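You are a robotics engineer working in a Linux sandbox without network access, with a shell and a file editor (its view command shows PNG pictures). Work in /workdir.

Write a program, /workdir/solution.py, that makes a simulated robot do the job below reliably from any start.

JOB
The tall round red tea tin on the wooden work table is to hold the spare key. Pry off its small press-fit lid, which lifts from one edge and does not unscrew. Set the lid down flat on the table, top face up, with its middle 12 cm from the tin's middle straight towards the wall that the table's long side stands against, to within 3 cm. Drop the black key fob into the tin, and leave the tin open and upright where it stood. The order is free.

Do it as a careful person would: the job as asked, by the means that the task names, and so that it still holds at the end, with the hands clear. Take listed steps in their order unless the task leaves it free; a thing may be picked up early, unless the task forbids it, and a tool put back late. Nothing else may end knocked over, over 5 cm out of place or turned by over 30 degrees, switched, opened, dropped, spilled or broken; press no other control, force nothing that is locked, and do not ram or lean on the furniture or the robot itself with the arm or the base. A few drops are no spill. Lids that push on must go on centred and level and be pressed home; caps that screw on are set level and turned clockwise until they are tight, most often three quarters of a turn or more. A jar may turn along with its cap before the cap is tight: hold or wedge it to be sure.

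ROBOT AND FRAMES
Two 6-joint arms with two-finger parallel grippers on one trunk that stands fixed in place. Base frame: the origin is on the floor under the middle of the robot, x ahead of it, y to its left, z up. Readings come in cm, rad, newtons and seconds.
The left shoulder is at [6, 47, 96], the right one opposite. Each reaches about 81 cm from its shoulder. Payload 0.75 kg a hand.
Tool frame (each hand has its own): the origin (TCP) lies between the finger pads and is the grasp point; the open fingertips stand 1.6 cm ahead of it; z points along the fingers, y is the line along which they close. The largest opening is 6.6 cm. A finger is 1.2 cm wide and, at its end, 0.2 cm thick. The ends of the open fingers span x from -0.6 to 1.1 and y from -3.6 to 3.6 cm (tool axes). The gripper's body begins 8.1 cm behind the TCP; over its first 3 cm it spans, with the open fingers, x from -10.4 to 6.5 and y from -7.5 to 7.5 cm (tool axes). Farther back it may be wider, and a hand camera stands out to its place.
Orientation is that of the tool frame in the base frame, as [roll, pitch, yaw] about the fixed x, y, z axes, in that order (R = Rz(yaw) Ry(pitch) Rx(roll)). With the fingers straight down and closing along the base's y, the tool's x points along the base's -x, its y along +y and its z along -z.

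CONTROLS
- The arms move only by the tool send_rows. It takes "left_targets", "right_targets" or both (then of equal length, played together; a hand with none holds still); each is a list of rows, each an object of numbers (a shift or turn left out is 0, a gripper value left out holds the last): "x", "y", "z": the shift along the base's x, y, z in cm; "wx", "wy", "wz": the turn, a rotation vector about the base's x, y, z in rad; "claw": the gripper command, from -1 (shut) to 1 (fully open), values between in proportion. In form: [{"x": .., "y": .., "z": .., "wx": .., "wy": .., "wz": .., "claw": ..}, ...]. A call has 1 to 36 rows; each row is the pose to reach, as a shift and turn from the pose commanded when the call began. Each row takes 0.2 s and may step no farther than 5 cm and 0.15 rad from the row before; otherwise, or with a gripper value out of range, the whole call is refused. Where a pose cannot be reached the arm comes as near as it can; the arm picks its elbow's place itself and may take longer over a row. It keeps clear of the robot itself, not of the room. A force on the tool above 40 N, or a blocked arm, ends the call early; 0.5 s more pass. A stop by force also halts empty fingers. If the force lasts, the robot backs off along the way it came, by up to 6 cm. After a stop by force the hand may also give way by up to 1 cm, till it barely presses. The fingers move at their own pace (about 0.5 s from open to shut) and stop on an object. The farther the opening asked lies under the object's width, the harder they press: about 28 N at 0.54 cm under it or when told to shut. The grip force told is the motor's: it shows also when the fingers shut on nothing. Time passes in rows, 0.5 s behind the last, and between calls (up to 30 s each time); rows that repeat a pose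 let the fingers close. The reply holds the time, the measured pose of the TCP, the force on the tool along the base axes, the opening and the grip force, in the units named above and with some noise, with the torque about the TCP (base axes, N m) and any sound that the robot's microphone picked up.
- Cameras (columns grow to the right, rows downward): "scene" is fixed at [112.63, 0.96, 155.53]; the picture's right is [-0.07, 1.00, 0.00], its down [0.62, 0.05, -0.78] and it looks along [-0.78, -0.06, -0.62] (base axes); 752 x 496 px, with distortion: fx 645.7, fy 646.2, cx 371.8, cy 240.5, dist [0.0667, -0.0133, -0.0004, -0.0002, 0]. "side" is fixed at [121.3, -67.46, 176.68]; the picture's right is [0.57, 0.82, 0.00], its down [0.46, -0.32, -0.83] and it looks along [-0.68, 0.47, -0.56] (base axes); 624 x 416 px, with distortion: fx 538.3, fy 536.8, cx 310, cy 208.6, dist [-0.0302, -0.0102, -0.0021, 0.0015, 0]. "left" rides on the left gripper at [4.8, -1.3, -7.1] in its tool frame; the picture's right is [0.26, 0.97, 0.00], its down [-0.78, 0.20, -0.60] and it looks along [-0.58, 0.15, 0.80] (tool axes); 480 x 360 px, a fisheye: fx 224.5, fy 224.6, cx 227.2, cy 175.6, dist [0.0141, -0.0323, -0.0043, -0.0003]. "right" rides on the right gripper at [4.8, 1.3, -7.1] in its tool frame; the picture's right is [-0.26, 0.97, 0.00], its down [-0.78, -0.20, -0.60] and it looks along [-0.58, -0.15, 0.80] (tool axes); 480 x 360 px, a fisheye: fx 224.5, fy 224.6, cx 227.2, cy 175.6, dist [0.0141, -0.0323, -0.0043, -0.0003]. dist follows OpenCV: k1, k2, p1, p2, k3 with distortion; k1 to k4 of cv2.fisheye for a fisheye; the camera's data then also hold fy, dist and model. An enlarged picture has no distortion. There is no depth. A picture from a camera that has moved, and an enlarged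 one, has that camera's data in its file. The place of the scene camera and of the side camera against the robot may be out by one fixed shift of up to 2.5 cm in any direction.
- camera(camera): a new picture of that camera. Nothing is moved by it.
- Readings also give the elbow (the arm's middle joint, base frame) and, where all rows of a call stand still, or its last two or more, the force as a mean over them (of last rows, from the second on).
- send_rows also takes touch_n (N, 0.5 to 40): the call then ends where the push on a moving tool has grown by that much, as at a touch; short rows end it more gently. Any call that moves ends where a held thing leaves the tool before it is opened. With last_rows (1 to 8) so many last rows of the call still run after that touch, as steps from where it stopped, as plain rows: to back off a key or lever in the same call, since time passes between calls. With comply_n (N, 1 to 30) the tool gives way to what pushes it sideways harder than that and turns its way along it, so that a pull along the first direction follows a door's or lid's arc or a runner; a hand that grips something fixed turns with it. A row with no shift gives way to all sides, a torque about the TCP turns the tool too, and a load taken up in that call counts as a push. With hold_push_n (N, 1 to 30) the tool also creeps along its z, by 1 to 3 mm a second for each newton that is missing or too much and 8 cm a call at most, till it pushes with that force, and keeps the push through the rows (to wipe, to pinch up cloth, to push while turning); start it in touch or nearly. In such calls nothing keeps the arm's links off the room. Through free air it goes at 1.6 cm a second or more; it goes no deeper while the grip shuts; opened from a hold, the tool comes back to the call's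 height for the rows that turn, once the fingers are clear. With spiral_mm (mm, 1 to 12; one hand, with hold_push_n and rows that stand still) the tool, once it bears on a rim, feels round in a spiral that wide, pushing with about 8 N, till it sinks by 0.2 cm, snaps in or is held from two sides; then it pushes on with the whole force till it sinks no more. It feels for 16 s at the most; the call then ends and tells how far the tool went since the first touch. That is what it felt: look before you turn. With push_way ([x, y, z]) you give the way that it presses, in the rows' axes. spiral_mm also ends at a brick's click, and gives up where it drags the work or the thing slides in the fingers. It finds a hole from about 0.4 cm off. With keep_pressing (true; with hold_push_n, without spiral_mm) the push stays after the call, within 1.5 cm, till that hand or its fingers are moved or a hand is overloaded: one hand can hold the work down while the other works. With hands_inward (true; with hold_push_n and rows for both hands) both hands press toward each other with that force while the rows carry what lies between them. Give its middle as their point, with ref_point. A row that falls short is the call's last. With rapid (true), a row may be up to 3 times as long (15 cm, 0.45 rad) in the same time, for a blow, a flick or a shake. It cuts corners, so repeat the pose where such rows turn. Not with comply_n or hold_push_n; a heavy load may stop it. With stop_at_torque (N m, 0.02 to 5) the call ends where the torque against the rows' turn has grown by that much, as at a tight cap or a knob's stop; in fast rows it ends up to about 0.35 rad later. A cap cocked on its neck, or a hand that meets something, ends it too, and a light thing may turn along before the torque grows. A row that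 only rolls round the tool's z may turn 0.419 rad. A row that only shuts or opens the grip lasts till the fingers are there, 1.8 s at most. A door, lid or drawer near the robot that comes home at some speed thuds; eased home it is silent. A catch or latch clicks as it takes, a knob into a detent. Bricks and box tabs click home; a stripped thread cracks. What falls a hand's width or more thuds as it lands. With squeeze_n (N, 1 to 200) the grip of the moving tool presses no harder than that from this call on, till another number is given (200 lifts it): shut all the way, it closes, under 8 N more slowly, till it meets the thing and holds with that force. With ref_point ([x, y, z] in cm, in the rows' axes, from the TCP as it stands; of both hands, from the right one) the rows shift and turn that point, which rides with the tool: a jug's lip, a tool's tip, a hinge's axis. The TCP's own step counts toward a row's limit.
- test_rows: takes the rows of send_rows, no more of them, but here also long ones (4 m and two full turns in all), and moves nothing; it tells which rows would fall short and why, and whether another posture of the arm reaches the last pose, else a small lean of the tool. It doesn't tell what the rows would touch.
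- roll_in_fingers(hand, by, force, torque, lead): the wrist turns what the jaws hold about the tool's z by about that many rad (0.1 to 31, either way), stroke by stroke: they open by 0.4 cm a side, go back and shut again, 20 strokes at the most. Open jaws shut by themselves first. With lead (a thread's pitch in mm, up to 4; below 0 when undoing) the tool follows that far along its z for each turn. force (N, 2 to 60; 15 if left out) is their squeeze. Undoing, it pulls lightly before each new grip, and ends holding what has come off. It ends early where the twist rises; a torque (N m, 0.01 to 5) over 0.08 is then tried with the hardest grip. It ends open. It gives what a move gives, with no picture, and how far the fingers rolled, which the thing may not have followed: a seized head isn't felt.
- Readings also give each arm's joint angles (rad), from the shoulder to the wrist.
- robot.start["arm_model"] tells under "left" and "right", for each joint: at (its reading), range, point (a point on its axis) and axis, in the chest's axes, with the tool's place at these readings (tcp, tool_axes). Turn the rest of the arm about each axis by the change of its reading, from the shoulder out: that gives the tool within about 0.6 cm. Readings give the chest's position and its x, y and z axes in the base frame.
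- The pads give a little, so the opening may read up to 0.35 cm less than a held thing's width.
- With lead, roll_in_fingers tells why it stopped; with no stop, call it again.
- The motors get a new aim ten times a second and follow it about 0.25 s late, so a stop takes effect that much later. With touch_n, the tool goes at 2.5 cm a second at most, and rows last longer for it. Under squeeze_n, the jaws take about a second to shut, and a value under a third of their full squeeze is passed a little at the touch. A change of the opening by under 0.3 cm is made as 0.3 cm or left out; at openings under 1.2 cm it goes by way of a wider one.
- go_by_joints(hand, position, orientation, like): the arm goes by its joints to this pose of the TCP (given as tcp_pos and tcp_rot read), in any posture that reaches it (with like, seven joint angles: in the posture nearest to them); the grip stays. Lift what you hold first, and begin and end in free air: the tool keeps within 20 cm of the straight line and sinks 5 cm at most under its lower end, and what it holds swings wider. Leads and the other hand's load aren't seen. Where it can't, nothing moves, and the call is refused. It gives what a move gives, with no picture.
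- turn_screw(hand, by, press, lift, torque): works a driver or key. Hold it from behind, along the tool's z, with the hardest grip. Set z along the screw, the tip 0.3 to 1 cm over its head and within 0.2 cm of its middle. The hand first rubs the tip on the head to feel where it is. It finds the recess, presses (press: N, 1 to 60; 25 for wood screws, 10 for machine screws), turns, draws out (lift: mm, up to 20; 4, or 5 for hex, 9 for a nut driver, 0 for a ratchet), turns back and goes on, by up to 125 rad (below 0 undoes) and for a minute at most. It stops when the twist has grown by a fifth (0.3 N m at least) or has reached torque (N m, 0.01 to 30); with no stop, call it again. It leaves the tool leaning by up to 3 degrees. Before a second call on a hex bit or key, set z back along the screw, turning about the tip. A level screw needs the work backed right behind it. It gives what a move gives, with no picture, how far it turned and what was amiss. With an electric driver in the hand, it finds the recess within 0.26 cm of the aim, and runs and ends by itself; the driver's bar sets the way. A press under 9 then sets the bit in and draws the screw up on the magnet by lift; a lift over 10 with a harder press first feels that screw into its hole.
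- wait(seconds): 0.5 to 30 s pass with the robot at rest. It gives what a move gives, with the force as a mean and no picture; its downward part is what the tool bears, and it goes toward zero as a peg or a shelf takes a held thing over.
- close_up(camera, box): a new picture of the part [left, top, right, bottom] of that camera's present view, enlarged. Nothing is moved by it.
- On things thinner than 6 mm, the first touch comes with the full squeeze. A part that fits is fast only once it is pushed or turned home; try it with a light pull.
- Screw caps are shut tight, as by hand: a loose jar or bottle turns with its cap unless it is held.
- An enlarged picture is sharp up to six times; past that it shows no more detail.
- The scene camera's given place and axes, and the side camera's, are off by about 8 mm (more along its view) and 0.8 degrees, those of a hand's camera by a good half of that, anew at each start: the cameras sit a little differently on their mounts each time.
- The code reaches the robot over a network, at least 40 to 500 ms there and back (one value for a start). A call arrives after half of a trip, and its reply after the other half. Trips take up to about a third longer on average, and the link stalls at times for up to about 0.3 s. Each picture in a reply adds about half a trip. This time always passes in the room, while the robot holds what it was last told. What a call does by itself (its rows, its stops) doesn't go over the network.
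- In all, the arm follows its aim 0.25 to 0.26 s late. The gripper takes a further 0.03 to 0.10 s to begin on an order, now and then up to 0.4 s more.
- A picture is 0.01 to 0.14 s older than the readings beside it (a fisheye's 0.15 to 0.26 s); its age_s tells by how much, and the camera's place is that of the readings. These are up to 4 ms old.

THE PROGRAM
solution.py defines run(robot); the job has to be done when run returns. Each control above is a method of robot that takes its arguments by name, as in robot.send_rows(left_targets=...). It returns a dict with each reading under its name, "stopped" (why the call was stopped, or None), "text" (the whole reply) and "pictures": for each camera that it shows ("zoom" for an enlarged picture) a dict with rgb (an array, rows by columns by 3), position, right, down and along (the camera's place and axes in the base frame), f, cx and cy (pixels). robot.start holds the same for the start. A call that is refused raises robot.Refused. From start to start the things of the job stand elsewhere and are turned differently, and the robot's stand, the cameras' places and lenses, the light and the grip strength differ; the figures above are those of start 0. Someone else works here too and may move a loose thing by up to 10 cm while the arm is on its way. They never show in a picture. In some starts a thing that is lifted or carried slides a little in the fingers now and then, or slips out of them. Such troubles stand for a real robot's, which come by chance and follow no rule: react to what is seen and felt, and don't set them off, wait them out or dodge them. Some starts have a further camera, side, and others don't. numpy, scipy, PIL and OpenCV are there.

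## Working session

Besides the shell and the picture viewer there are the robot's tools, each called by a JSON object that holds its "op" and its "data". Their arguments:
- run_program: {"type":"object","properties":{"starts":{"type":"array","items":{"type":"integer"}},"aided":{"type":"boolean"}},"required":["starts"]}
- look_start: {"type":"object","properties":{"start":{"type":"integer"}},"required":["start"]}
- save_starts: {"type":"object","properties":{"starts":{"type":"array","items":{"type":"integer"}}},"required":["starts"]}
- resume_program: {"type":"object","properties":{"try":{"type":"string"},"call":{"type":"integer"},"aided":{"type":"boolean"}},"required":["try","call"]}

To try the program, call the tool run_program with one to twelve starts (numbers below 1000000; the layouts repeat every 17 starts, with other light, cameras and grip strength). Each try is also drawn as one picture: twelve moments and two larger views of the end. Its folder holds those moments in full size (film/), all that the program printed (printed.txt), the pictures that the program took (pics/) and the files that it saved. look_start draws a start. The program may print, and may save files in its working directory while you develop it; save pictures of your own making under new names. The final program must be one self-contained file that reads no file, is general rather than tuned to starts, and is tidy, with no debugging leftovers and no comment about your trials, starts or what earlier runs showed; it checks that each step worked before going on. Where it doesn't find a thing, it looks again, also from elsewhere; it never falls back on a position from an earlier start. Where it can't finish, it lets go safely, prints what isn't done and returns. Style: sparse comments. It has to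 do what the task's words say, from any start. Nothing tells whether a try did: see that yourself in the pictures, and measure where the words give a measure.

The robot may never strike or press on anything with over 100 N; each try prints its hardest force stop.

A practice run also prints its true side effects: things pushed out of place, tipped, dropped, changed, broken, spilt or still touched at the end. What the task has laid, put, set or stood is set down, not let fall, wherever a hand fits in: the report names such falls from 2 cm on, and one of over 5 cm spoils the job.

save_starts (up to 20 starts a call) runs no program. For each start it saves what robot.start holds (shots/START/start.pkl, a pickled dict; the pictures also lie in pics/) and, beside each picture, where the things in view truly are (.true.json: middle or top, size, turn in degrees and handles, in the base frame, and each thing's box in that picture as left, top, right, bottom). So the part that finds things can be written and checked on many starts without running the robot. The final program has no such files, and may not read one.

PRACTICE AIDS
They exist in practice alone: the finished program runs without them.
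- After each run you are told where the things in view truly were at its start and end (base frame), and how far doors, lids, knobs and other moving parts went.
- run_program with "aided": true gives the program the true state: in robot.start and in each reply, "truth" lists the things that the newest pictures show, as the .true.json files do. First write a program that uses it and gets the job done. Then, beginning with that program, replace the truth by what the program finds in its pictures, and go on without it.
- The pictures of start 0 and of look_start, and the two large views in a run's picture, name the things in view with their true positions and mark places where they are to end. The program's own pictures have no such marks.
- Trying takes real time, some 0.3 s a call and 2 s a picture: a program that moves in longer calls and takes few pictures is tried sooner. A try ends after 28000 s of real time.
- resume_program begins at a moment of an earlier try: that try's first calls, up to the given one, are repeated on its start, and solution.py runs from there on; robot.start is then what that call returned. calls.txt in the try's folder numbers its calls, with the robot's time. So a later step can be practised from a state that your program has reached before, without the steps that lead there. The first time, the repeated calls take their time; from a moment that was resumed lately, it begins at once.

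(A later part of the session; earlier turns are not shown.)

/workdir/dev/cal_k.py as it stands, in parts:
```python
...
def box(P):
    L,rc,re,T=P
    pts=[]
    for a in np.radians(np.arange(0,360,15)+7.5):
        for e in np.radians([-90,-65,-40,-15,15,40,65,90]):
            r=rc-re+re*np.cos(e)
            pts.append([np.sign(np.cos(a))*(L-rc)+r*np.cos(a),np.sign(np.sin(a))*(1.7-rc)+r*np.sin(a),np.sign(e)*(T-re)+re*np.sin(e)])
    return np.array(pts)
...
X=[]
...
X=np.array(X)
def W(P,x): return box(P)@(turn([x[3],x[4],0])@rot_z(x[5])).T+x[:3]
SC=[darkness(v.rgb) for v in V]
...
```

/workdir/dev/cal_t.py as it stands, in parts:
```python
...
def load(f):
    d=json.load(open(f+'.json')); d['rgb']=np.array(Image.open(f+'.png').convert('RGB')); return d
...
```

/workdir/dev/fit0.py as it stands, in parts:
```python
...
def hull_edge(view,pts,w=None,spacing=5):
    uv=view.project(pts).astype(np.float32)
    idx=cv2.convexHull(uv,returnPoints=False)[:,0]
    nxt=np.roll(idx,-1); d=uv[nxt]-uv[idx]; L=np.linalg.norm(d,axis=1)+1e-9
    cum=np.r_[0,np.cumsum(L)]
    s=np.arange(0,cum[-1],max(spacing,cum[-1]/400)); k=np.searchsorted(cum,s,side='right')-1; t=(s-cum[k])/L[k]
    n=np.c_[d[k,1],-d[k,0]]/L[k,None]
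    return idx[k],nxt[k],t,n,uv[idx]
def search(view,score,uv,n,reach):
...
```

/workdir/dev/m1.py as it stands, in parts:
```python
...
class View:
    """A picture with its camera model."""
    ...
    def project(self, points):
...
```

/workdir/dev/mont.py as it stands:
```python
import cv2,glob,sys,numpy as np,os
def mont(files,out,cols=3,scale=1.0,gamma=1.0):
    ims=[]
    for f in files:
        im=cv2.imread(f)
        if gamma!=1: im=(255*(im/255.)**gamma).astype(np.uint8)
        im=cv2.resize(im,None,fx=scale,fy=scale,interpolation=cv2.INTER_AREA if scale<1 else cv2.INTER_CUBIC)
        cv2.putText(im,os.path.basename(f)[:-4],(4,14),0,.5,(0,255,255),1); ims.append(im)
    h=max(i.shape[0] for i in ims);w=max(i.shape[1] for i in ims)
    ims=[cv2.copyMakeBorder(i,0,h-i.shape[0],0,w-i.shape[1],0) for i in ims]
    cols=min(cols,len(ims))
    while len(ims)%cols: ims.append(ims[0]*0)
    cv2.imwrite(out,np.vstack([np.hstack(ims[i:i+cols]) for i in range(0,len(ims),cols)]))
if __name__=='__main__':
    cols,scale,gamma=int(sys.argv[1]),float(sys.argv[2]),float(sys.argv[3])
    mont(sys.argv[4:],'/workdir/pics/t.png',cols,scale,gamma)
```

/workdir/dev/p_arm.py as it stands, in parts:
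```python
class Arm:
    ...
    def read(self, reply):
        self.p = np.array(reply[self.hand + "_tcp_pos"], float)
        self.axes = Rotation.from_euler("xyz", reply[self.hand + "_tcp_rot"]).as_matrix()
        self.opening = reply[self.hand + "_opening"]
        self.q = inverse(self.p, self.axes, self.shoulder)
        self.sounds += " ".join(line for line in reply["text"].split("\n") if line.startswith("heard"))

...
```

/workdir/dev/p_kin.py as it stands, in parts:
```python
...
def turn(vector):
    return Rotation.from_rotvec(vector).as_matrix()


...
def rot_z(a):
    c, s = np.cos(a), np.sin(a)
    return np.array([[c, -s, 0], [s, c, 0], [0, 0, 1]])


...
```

View /workdir/pics/a.png

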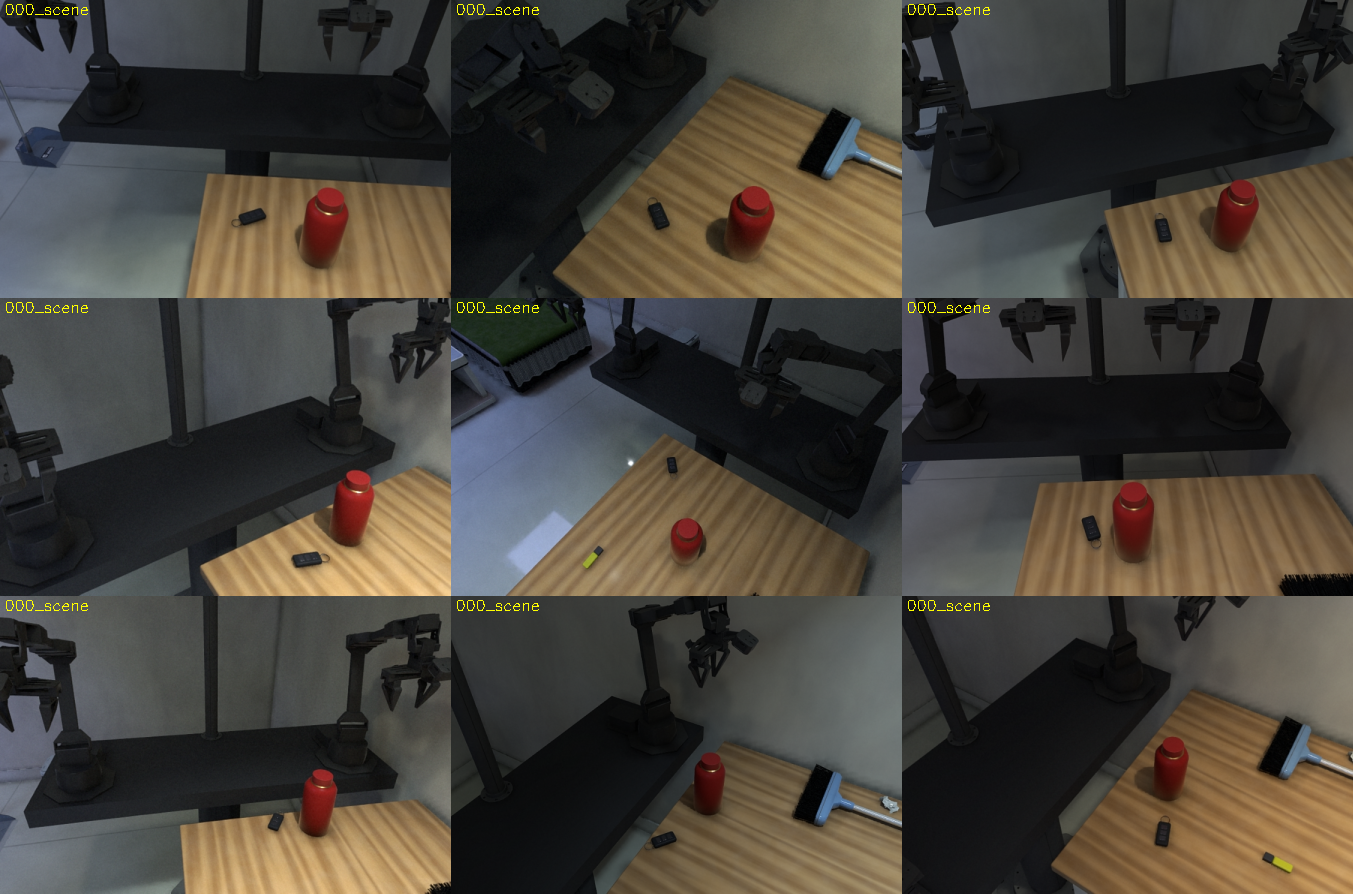

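View /workdir/pics/b.png

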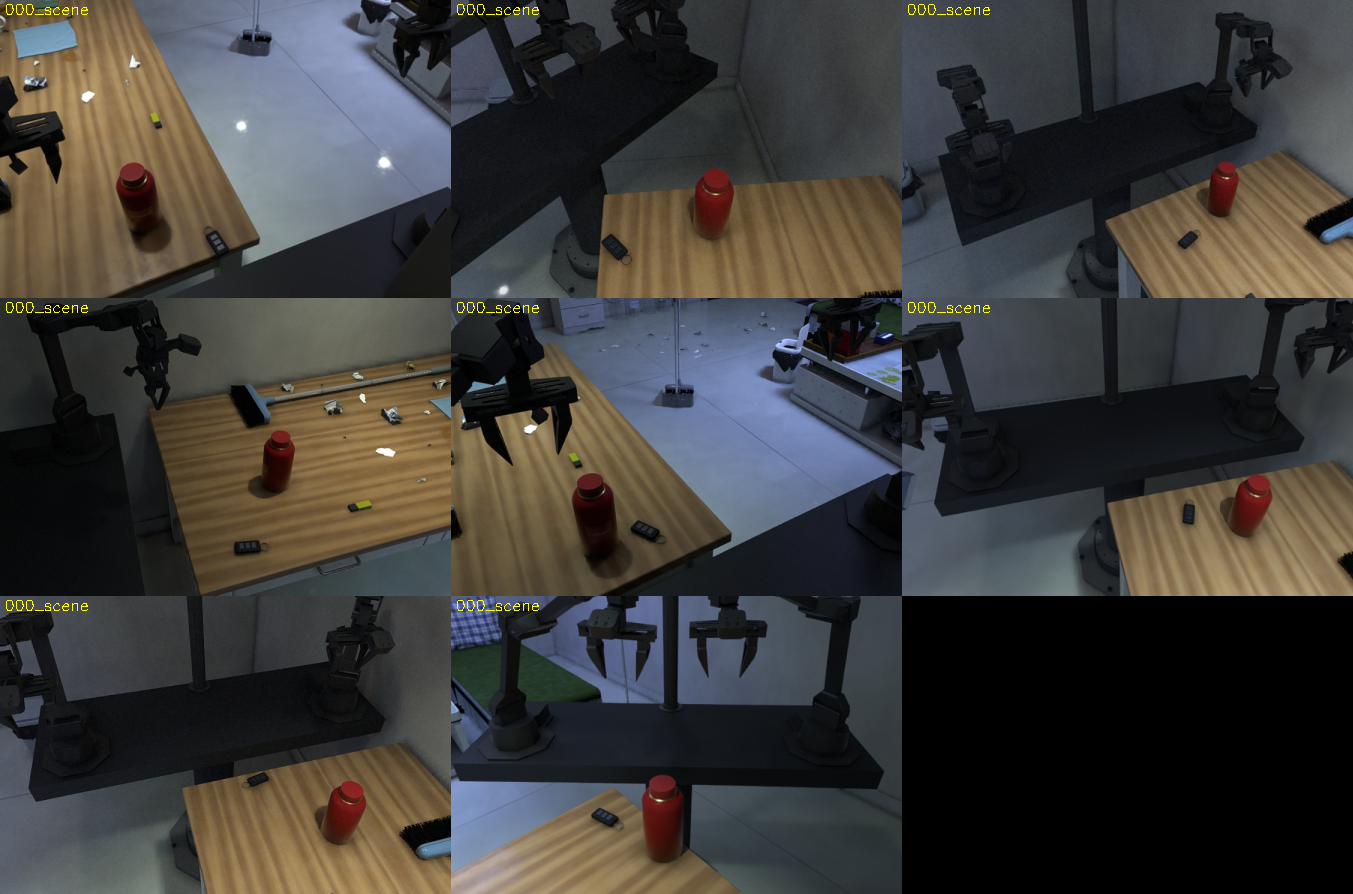

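```bash
cd /workdir; cat shots/10/pics/000_scene.true.json | head -c 1500; echo; python3 - <<'E'
import json,pickle,numpy as np
for i in range(17):
    t=json.load(open(f'shots/{i}/pics/000_scene.true.json'))
    t=t if isinstance(t,list) else t.get('things',t)
    d={x['name']:x for x in t}
    s=pickle.load(open(f'shots/{i}/start.pkl','rb'))
    print(i,d['round red tea caddy']['centre'],d['key fob']['centre'],d['key fob']['yaw'],list(s['pictures']),np.round(s['left_tcp_pos']),np.round(s['right_tcp_pos']), np.round(s['pictures']['scene']['position']))
print(s.keys()); print({k:(v if k!='rgb' else v.shape) for k,v in s['pictures']['left'].items()})
E
```

```text
{"time_s": 0.0, "things": [{"name": "round red tea caddy", "centre": [55.8, 2.6, 87.3], "size": [8.8, 8.8, 18.6], "yaw": 135.0, "tilt": 0, "foot_top_z": [78.0, 96.6], "box": [404, 293, 473, 400]}, {"name": "round red tea caddy lid", "centre": [55.8, 2.6, 95.9], "size": [5.4, 5.4, 2.2], "yaw": 135.0, "tilt": 0, "foot_top_z": [94.8, 97.0], "box": [420, 280, 462, 323]}, {"name": "work table", "top": [117.0, -24.4, 78.0], "size": [144.0, 52.0], "yaw": 135.0}, {"name": "key fob", "centre": [43.0, -17.5, 78.7], "size": [9.4, 3.4, 1.5], "yaw": -4.0, "tilt": 0, "foot_top_z": [78.0, 79.5], "box": [250, 389, 302, 442]}]}
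0 [55.7, 17.8, 87.3] [47.1, 1.0, 78.7] -63.0 ['scene', 'right', 'left', 'side'] [ 28.  22. 115.] [ 30. -47. 116.] [113.   1. 156.]
1 [56.2, 12.1, 87.3] [35.3, 7.9, 78.7] 145.0 ['scene', 'right', 'left', 'side'] [ 27.  23. 115.] [ 28.  -7. 115.] [ 67. -31. 160.]
2 [42.1, 12.1, 87.3] [34.8, -3.0, 78.7] 172.0 ['scene', 'right', 'left', 'side'] [ 31.  29. 115.] [ 30. -47. 116.] [ 87. -28. 161.]
3 [35.7, 21.2, 87.3] [37.8, 7.8, 78.7] 70.0 ['scene', 'right', 'left', 'side'] [ 29.  42. 115.] [ 30. -47. 116.] [ 85. -45. 155.]
4 [59.6, 22.3, 87.3] [37.3, 1.6, 78.7] 44.0 ['scene', 'right', 'left', 'side'] [ 27.  22. 115.] [ 30. -47. 116.] [ 87.  36. 171.]
5 [52.7, 9.2, 87.3] [48.5, -0.5, 78.7] 17.0 ['scene', 'right', 'left', 'side'] [ 29.  20. 115.] [ 28.  -9. 115.] [ 98.   6. 148.]
6 [32.6, 23.3, 87.3] [28.4, 13.3, 78.7] 144.0 ['scene', 'right', 'left', 'side'] [ 30.  44. 115.] [ 30. -47. 116.] [101. -19. 147.]
7 [33.9, 31.2, 87.3] [28.6, 11.8, 78.7] -126.0 ['scene', 'right', 'left', 'side'] [ 30.  36. 119.] [ 30. -47. 116.] [ 68. -49. 170.]
8 [38.7, 19.1, 87.3] [44.2, 6.6, 78.7] 111.0 ['scene', 'right', 'left', 'side'] [ 32.  38. 118.] [ 30. -47. 116.] [ 66. -44. 172.]
9 [41.5, 13.7, 87.3] [28.6, -0.6, 78.7] 8.0 ['scene', 'right', 'left', 'side'] [ 30.  30. 115.] [ 30. -47. 116.] [-20.  16. 163.]
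10 [55.8, 2.6, 87.3] [43.0, -17.5, 78.7] -4.0 ['scene', 'right', 'left', 'side'] [ 26.  13. 115.] [ 27. -10. 115.] [ 79. -39. 154.]
11 [43.6, 20.7, 87.3] [49.9, 4.3, 78.7] 106.0 ['scene', 'right', 'left', 'side'] [ 33.  36. 115.] [ 30. -47. 116.] [115. -53. 182.]
12 [61.5, 17.0, 87.3] [46.6, -3.1, 78.7] -12.0 ['scene', 'right', 'left', 'side'] [ 29.  20. 115.] [ 30. -47. 116.] [ 23. -60. 169.]
13 [38.0, 12.3, 87.3] [34.6, 1.1, 78.7] -152.0 ['scene', 'right', 'left', 'side'] [ 27.  23. 115.] [ 30. -47. 116.] [-28.  28. 151.]
14 [42.2, 25.6, 87.3] [34.3, 12.0, 78.7] 155.0 ['scene', 'right', 'left', 'side'] [ 28.  42. 119.] [ 30. -47. 116.] [ 92. -21. 168.]
15 [52.8, 23.1, 87.3] [29.3, 6.7, 78.7] -79.0 ['scene', 'right', 'left', 'side'] [ 28.  31. 115.] [ 30. -47. 116.] [100. -24. 167.]
16 [41.9, 0.5, 87.3] [33.9, -13.7, 78.7] 59.0 ['scene', 'right', 'left', 'side'] [ 26.  13. 115.] [ 28.  -9. 115.] [ 96.   2. 140.]
dict_keys(['stopped', 'text', 'time', 'left_tcp_pos', 'left_tcp_rot', 'left_wrist_force', 'left_wrist_torque', 'left_opening', 'left_grip_force', 'left_joint angles', 'left_elbow', 'right_tcp_pos', 'right_tcp_rot', 'right_wrist_force', 'right_wrist_torque', 'right_opening', 'right_grip_force', 'right_joint angles', 'right_elbow', 'chest position', 'chest axes', 'pictures', 'arm_model'])
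{'position': array([ 20.96,  11.65, 122.41]), 'right': array([-0.2556,  0.9668,  0.0073]), 'down': array([0.7779, 0.2012, 0.5953]), 'along': array([ 0.5741,  0.1579, -0.8035]), 'f': 224.5, 'cx': 227.2, 'cy': 175.6, 'fy': 224.6, 'dist': array([ 0.0141, -0.0323, -0.0043, -0.0003]), 'model': 'fisheye', 'age_s': 0.245, 'rgb': (360, 480, 3)}
```

```bash
cd /workdir; ls runs/009_start2 runs/009_start2/pics runs/008_start5/pics | grep -v json; python3 dev/mont.py 5 0.55 0.7 $(ls runs/009_start2/pics/*zoom.png) $(ls runs/008_start5/pics/*zoom.png)
```

```text
runs/008_start5/pics:
000_left.png
000_right.png
000_scene.png
000_side.png
003_zoom.png
009_zoom.png
013_zoom.png
018_zoom.png
020_zoom.png
022_zoom.png
025_zoom.png
027_zoom.png
035_left.png
036_zoom.png
041_left.png
042_zoom.png
051_left.png
052_zoom.png
060_left.png
061_zoom.png

runs/009_start2:
calls.txt
data.pkl
film
film.png
pics
printed.txt
solution.py

runs/009_start2/pics:
054_scene.png
055_left.png
056_scene.png
061_zoom.png
064_zoom.png
068_zoom.png
070_zoom.png
072_zoom.png
076_zoom.png
080_zoom.png
081_left.png
097_scene.png
101_zoom.png
109_zoom.png
112_zoom.png
114_zoom.png
117_zoom.png
121_zoom.png
126_zoom.png
127_left.png
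```

View /workdir/pics/t.png

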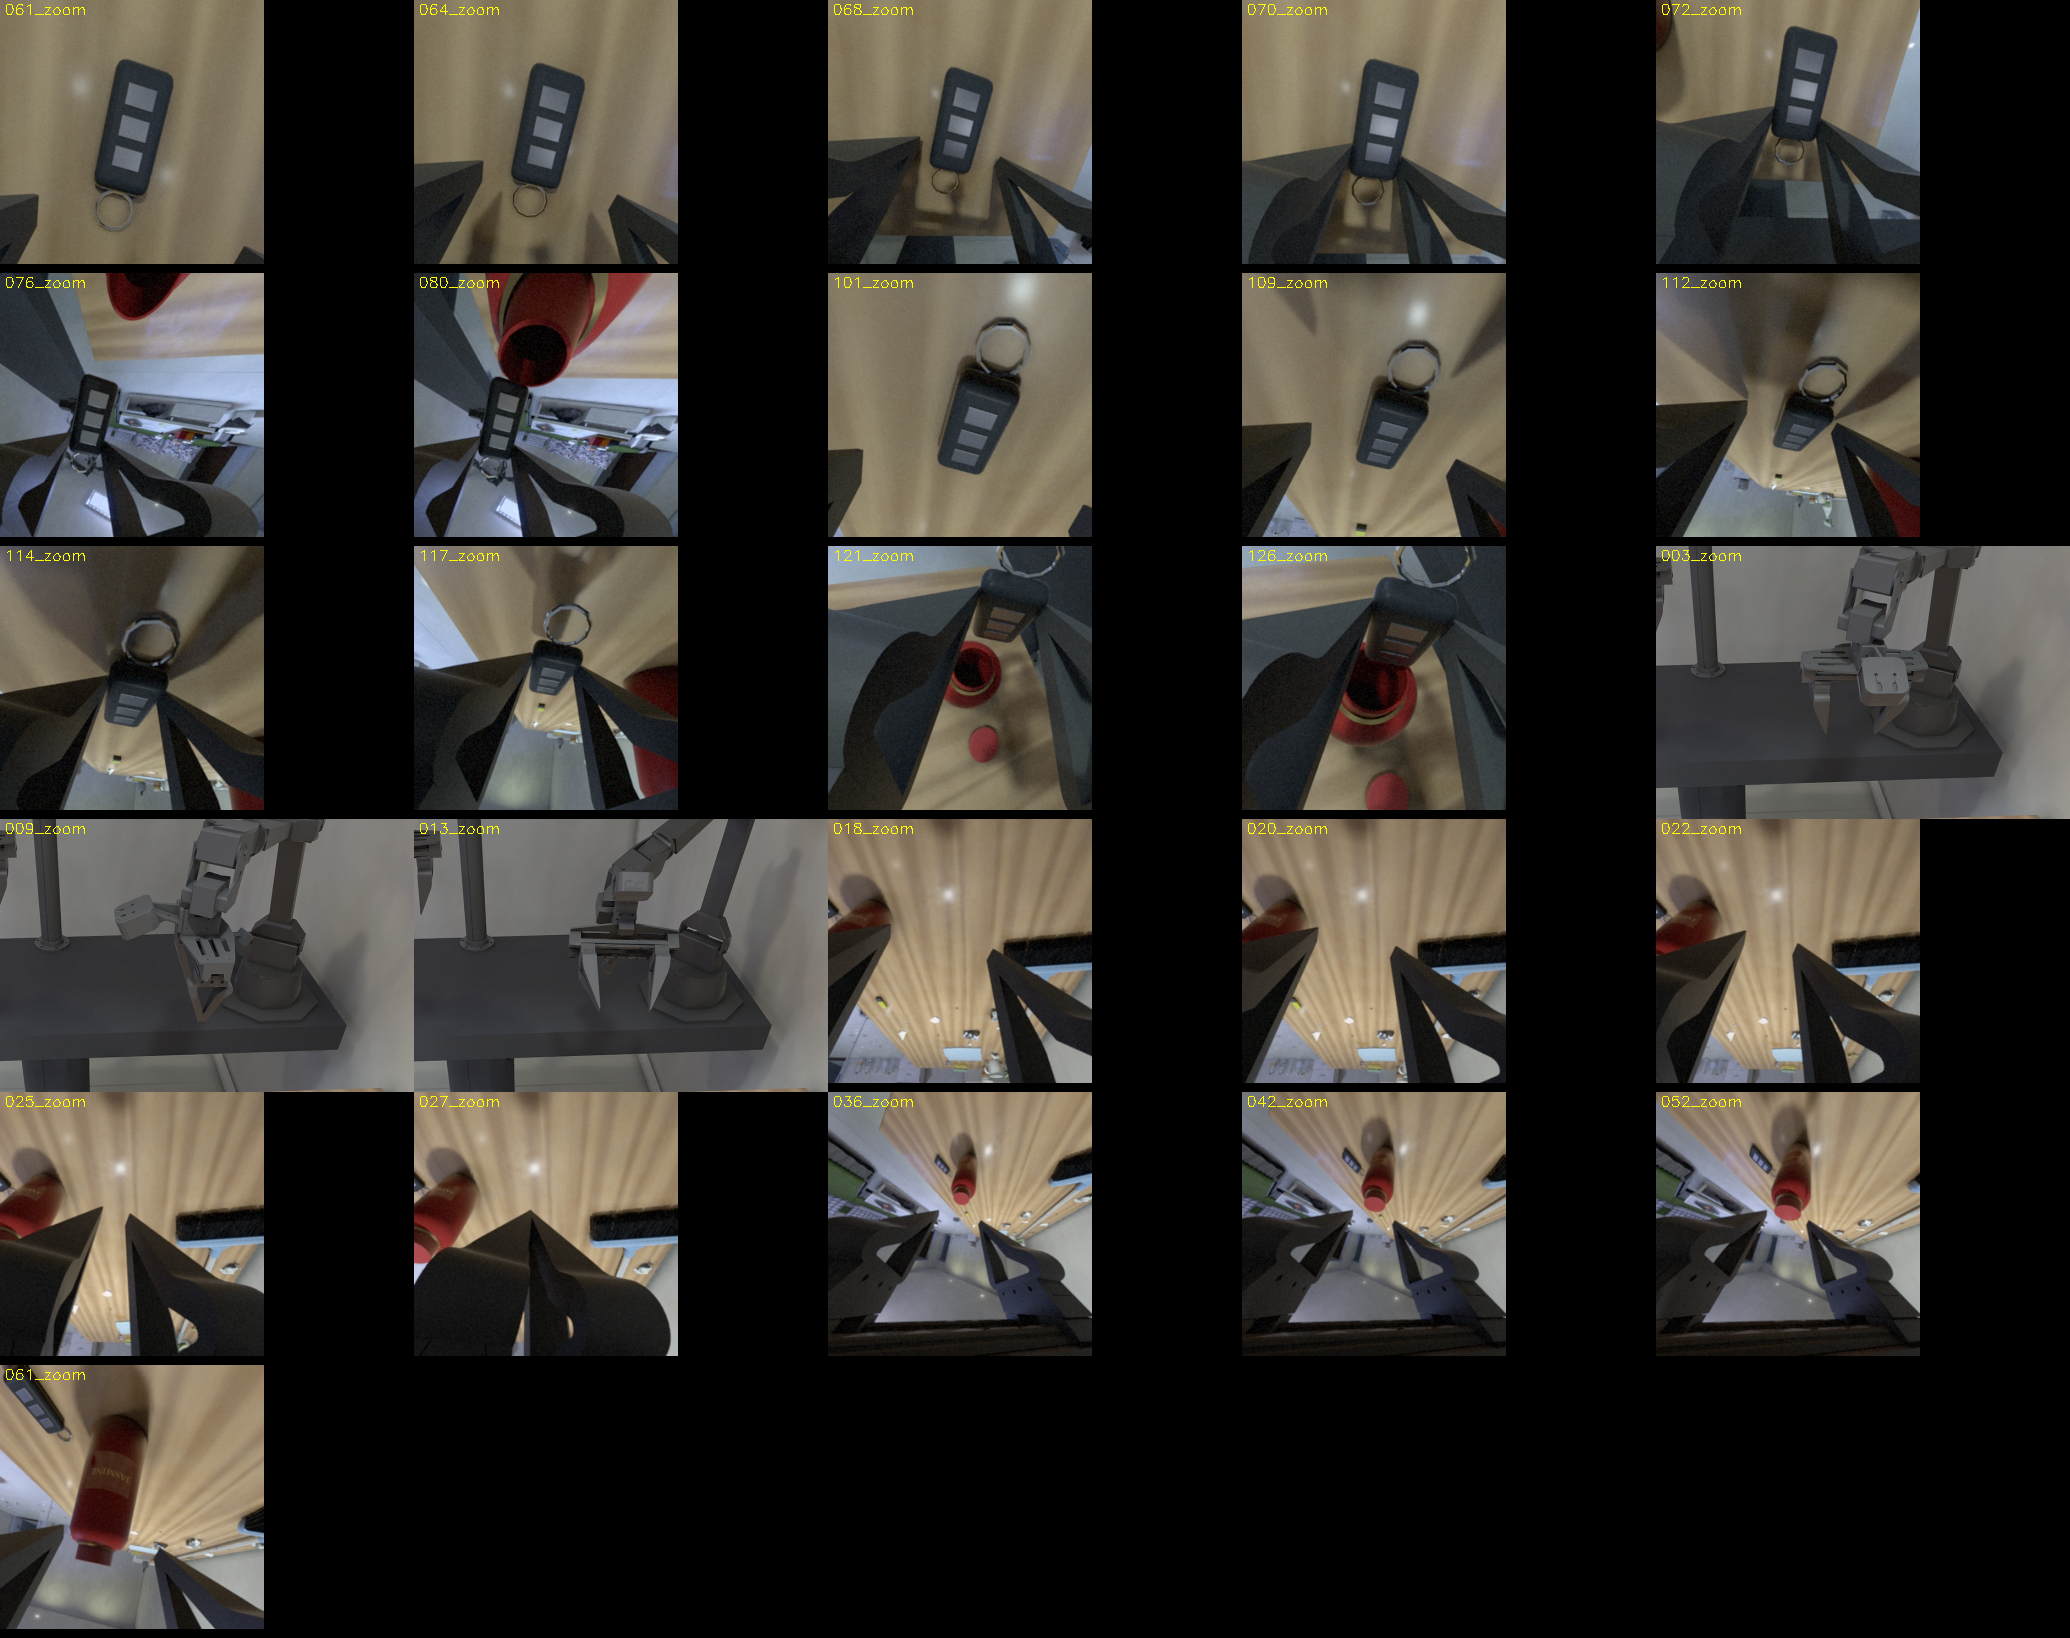

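```bash
cd /workdir/dev; cat > t_mask.py <<'E'
from fit0 import *
import pickle,cal_f2
D={d['tag']:d for d in pickle.load(open('../runs/008_start5/data.pkl','rb'))}
print({k:(v.get('open'),v['pic']['rgb'].shape) for k,v in D.items()})
FE=cal_f2.FE+[.45,0,.24]
ks=[k for k in D if 'open' in D[k] and D[k]['pic']['rgb'].shape[0]==480]
print(ks)
d=D[ks[0]]
def cal(v,p,R,o):
    c,*r=cal_f2.cal(v,p+R@[.45,0,.24],R,o); return c
c=cal(View(d['pic']),d['p'],d['R'],d['open']); print(c)
FING=[np.array([(-.05,0,1.55),(.93,0,1.55),(.93,.17,1.55),(-.05,.17,1.55),(-1.88,0,-3.26),(-1.88,.55,-3.26),(1.6,1.75,-1.76),(1.6,0,-1.76)]),
 np.array([(-1.88,0,-3.26),(-1.88,.55,-3.26),(1.6,1.75,-1.76),(1.6,0,-1.76),(1.9,2.6,-3.4),(1.9,2.6,-5.5),(1.9,0,-5.5),(-2.3,0,-7),(-2.3,2.6,-7)])]
ims=[]
for k in ks:
    d=D[k]; v=View(d['pic']); v.origin=v.origin+d['R']@c
    im=(255*(v.rgb[:,:,::-1]/255.)**.5).astype(np.uint8).copy()
    for s in (1,-1):
        for F in FING:
            uv=v.project(d['p']+((F+[0,d['open']/2,0])*[1,s,1])@d['R'].T)
            cv2.polylines(im,[cv2.convexHull(np.round(uv).astype(np.int32))],True,(0,255,0),1)
    ims.append(im)
ims=ims[:8]
while len(ims)%4: ims.append(ims[0]*0)
cv2.imwrite('../pics/t.png',np.vstack([np.hstack(ims[i:i+4]) for i in range(0,len(ims),4)]))
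E
python3 t_mask.py
```

```text
{'grip0': (6.59, (497, 752, 3)), 'grip1': (6.59, (497, 752, 3)), 'grip2': (6.59, (497, 752, 3)), 'fing1': (6.59, (480, 480, 3)), 'fing0.5': (5.0, (480, 480, 3)), 'fing0': (3.31, (480, 480, 3)), 'fing-0.5': (1.69, (480, 480, 3)), 'fing-1': (0.0, (480, 480, 3)), 'tin14': (6.59, (360, 480, 3)), 'tin14_z': (6.59, (480, 480, 3)), 'tin8': (6.59, (360, 480, 3)), 'tin8_z': (6.59, (480, 480, 3)), 'tin4': (6.59, (360, 480, 3)), 'tin4_z': (6.59, (480, 480, 3)), 'tinside': (6.59, (360, 480, 3)), 'tinside_z': (6.59, (480, 480, 3))}
['fing1', 'fing0.5', 'fing0', 'fing-0.5', 'fing-1', 'tin14_z', 'tin8_z', 'tin4_z', 'tinside_z']
[0.41 0.05 0.27]
```

View /workdir/pics/t.png

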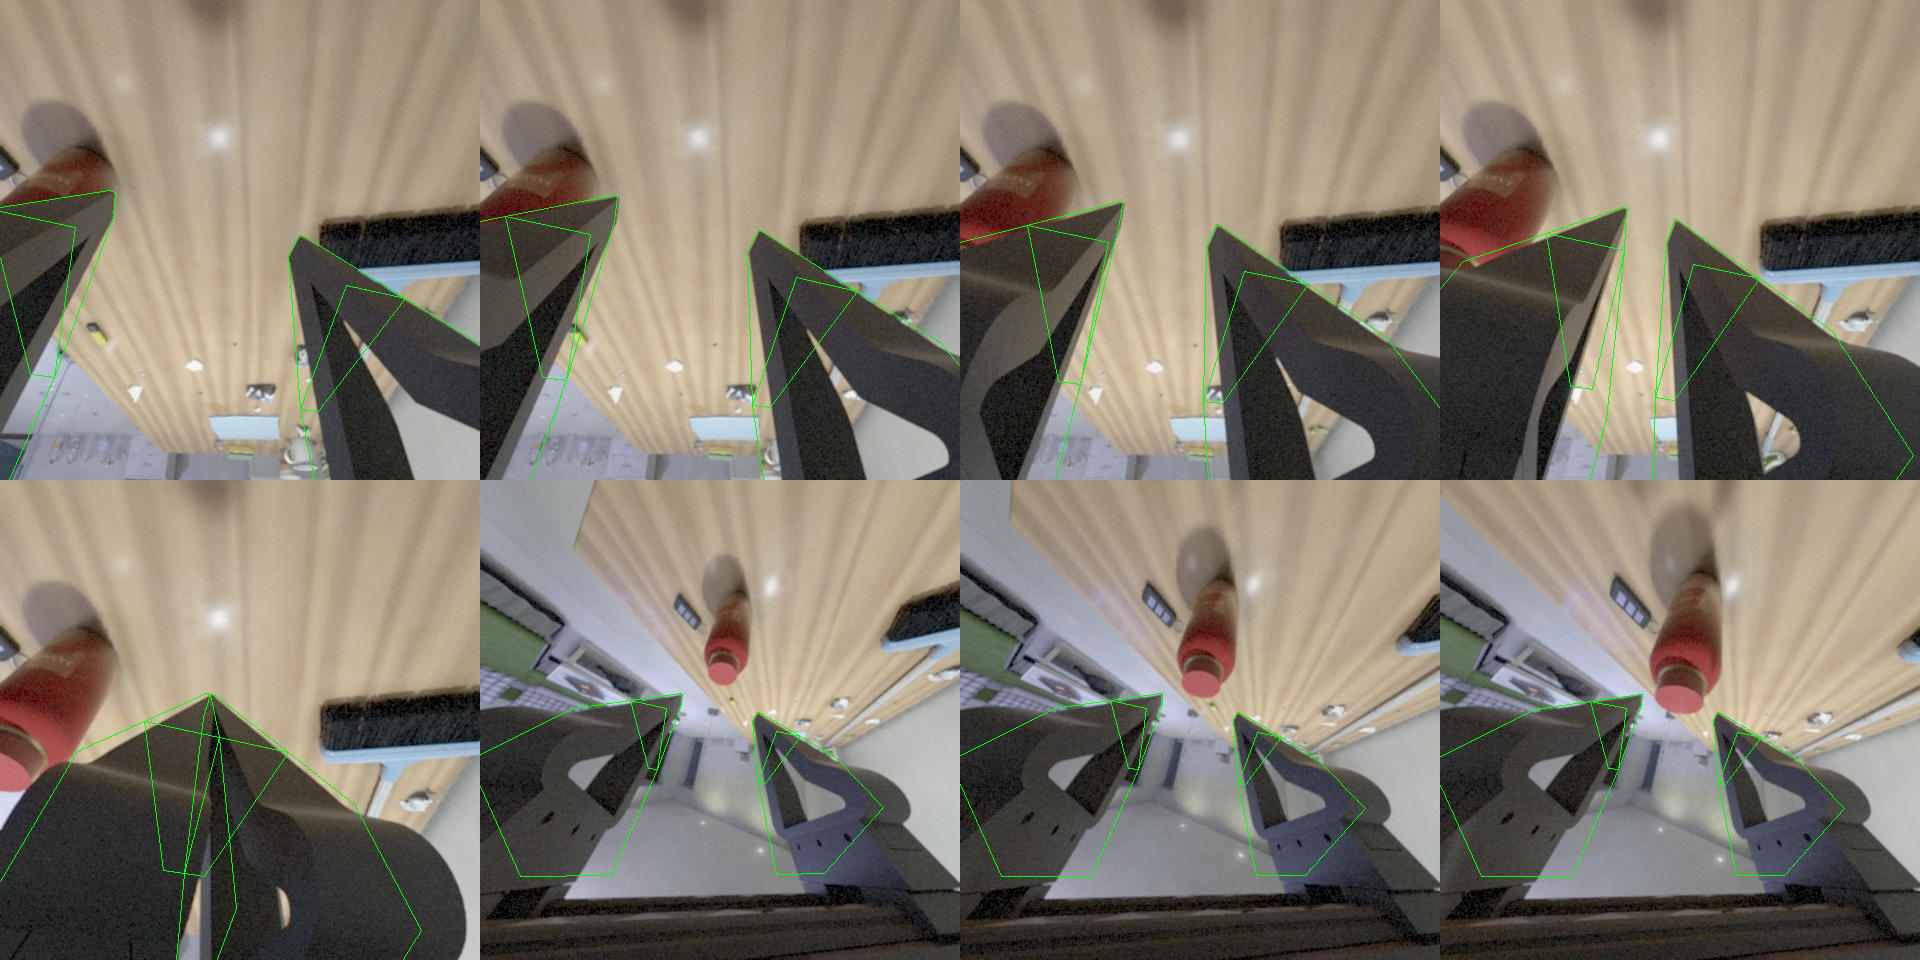

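```bash
cd /workdir/dev; cat > t_btn.py <<'E'
from fit0 import *
import pickle
np.set_printoptions(precision=2,suppress=True,linewidth=200)
exec(open('cal_k.py').read().split("P0=P.copy()")[0].split("np.set_printoptions")[1].split("\n",1)[1])
P=np.array([3.41,.6,.5,.75])
for reach in (10,7,5,4,3,3):
  for m,v in enumerate(V):
    w=W(P,X[m]); i,j,t,n,h=hull_edge(v,w,spacing=4); uv=v.project(w[i]+t[:,None]*(w[j]-w[i])); zz=box(P)[i,2]
    off,st=search(v,SC[m],uv,n,reach); ok=(st>.06)&(zz>-.3); tgt=uv+off[:,None]*n
    def res(x):
        w=W(P,x); return np.r_[((v.project(w[i]+t[:,None]*(w[j]-w[i]))-tgt)*n).sum(1)[ok],x[3:5]*10]
    s=least_squares(res,X[m],loss='soft_l1',f_scale=.7); X[m]=s.x
    if reach==3: print(m,s.x,np.median(np.abs(s.fun)),ok.mean())
ims=[]
for m,v in enumerate(V):
    x=X[m]; g=np.stack(np.meshgrid(np.arange(-3,3,.02),np.arange(-4.5,6.5,.02)),-1); pts=np.dstack([g[...,1],g[...,0],np.full(g.shape[:2],.75)])
    uv=v.project(pts@(turn([x[3],x[4],0])@rot_z(x[5])).T+x[:3]).astype(np.float32)
    im=cv2.remap(v.rgb,uv[...,0],uv[...,1],cv2.INTER_CUBIC)
    if m<4:
        gi=im.mean(2); pr=gi[:,130:170].mean(1); d=np.gradient(ndimage.gaussian_filter1d(pr,1.5)); from scipy.signal import find_peaks
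        print(m,'along',find_peaks(np.abs(d),height=1.5)[0]*.02-4.5); pr=gi[210:240].mean(0); d=np.gradient(ndimage.gaussian_filter1d(pr,1.5)); print('across',find_peaks(np.abs(d),height=1.5)[0]*.02-3, im[225,150],im[225,85],im[225,20])
    ims.append((255*(np.clip(im[:,:,::-1],0,255)/255.)**.6).astype(np.uint8))
cv2.imwrite('../pics/t.png',np.hstack(ims))
E
python3 t_btn.py
```

```text
0 [36.21 -2.84 79.02 -0.    0.03  3.  ] 0.07035815061793314 0.8518518518518519
1 [36.48 -2.86 79.09  0.01  0.02  3.  ] 0.1496548740639262 1.0
2 [36.57 -2.81 79.3   0.01  0.03  3.01] 0.18290756763801788 1.0
3 [35.15 -2.71 78.07 -0.    0.04  3.  ] 0.06807345169870908 0.4666666666666667
4 [35.42 -2.66 78.45  0.    0.04  3.01] 0.11054804395667919 0.45454545454545453
5 [35.69 -2.6  78.55 -0.    0.03  3.  ] 0.10856781505675943 0.46987951807228917
0 [36.21 -2.84 79.02 -0.    0.03  3.  ] 0.07035539349314802 0.8518518518518519
1 [36.48 -2.86 79.09  0.01  0.02  3.  ] 0.14695775541309514 1.0
2 [36.57 -2.81 79.3   0.01  0.03  3.01] 0.18309967794146043 1.0
3 [35.15 -2.71 78.07 -0.    0.04  3.  ] 0.06794037290121924 0.4666666666666667
4 [35.42 -2.66 78.43  0.    0.04  3.01] 0.10528842465250557 0.4594594594594595
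5 [35.69 -2.6  78.56 -0.    0.03  3.  ] 0.10697784835841698 0.46987951807228917
0 along [-3.22 -2.2  -1.12 -0.58  0.5   1.06  2.14  3.48  3.62  3.9   5.64  5.8   5.9 ]
across [-1.66 -0.78  0.82  1.62] [76.35 80.1  88.22] [10.8  17.8  19.74] [86.6  76.04 56.73]
1 along [-3.22 -2.22 -1.14 -0.58  0.48  1.04  2.14  3.36  3.48  3.7   5.44  5.56]
across [-1.66 -0.8   0.82  1.6 ] [78.49 84.98 93.44] [15.53 18.72 23.5 ] [83.75 74.18 51.68]
2 along [-3.2  -2.22 -1.12 -0.56  0.52  1.06  2.16  3.3   3.44  5.12  5.28]
across [-1.64 -0.8   0.82  1.56] [ 92.01  97.28 107.89] [13.34 16.87 21.29] [87.54 76.36 54.71]
3 along [-3.08 -2.3  -1.28 -1.16 -0.66  0.36  0.48  1.    2.02  2.12  2.88  3.    4.08  4.76  6.26  6.42]
across [-1.58 -0.84  0.8   1.72  1.82  1.94] [56.71 64.19 72.95] [14.87 20.07 25.41] [97.03 85.86 64.01]
```

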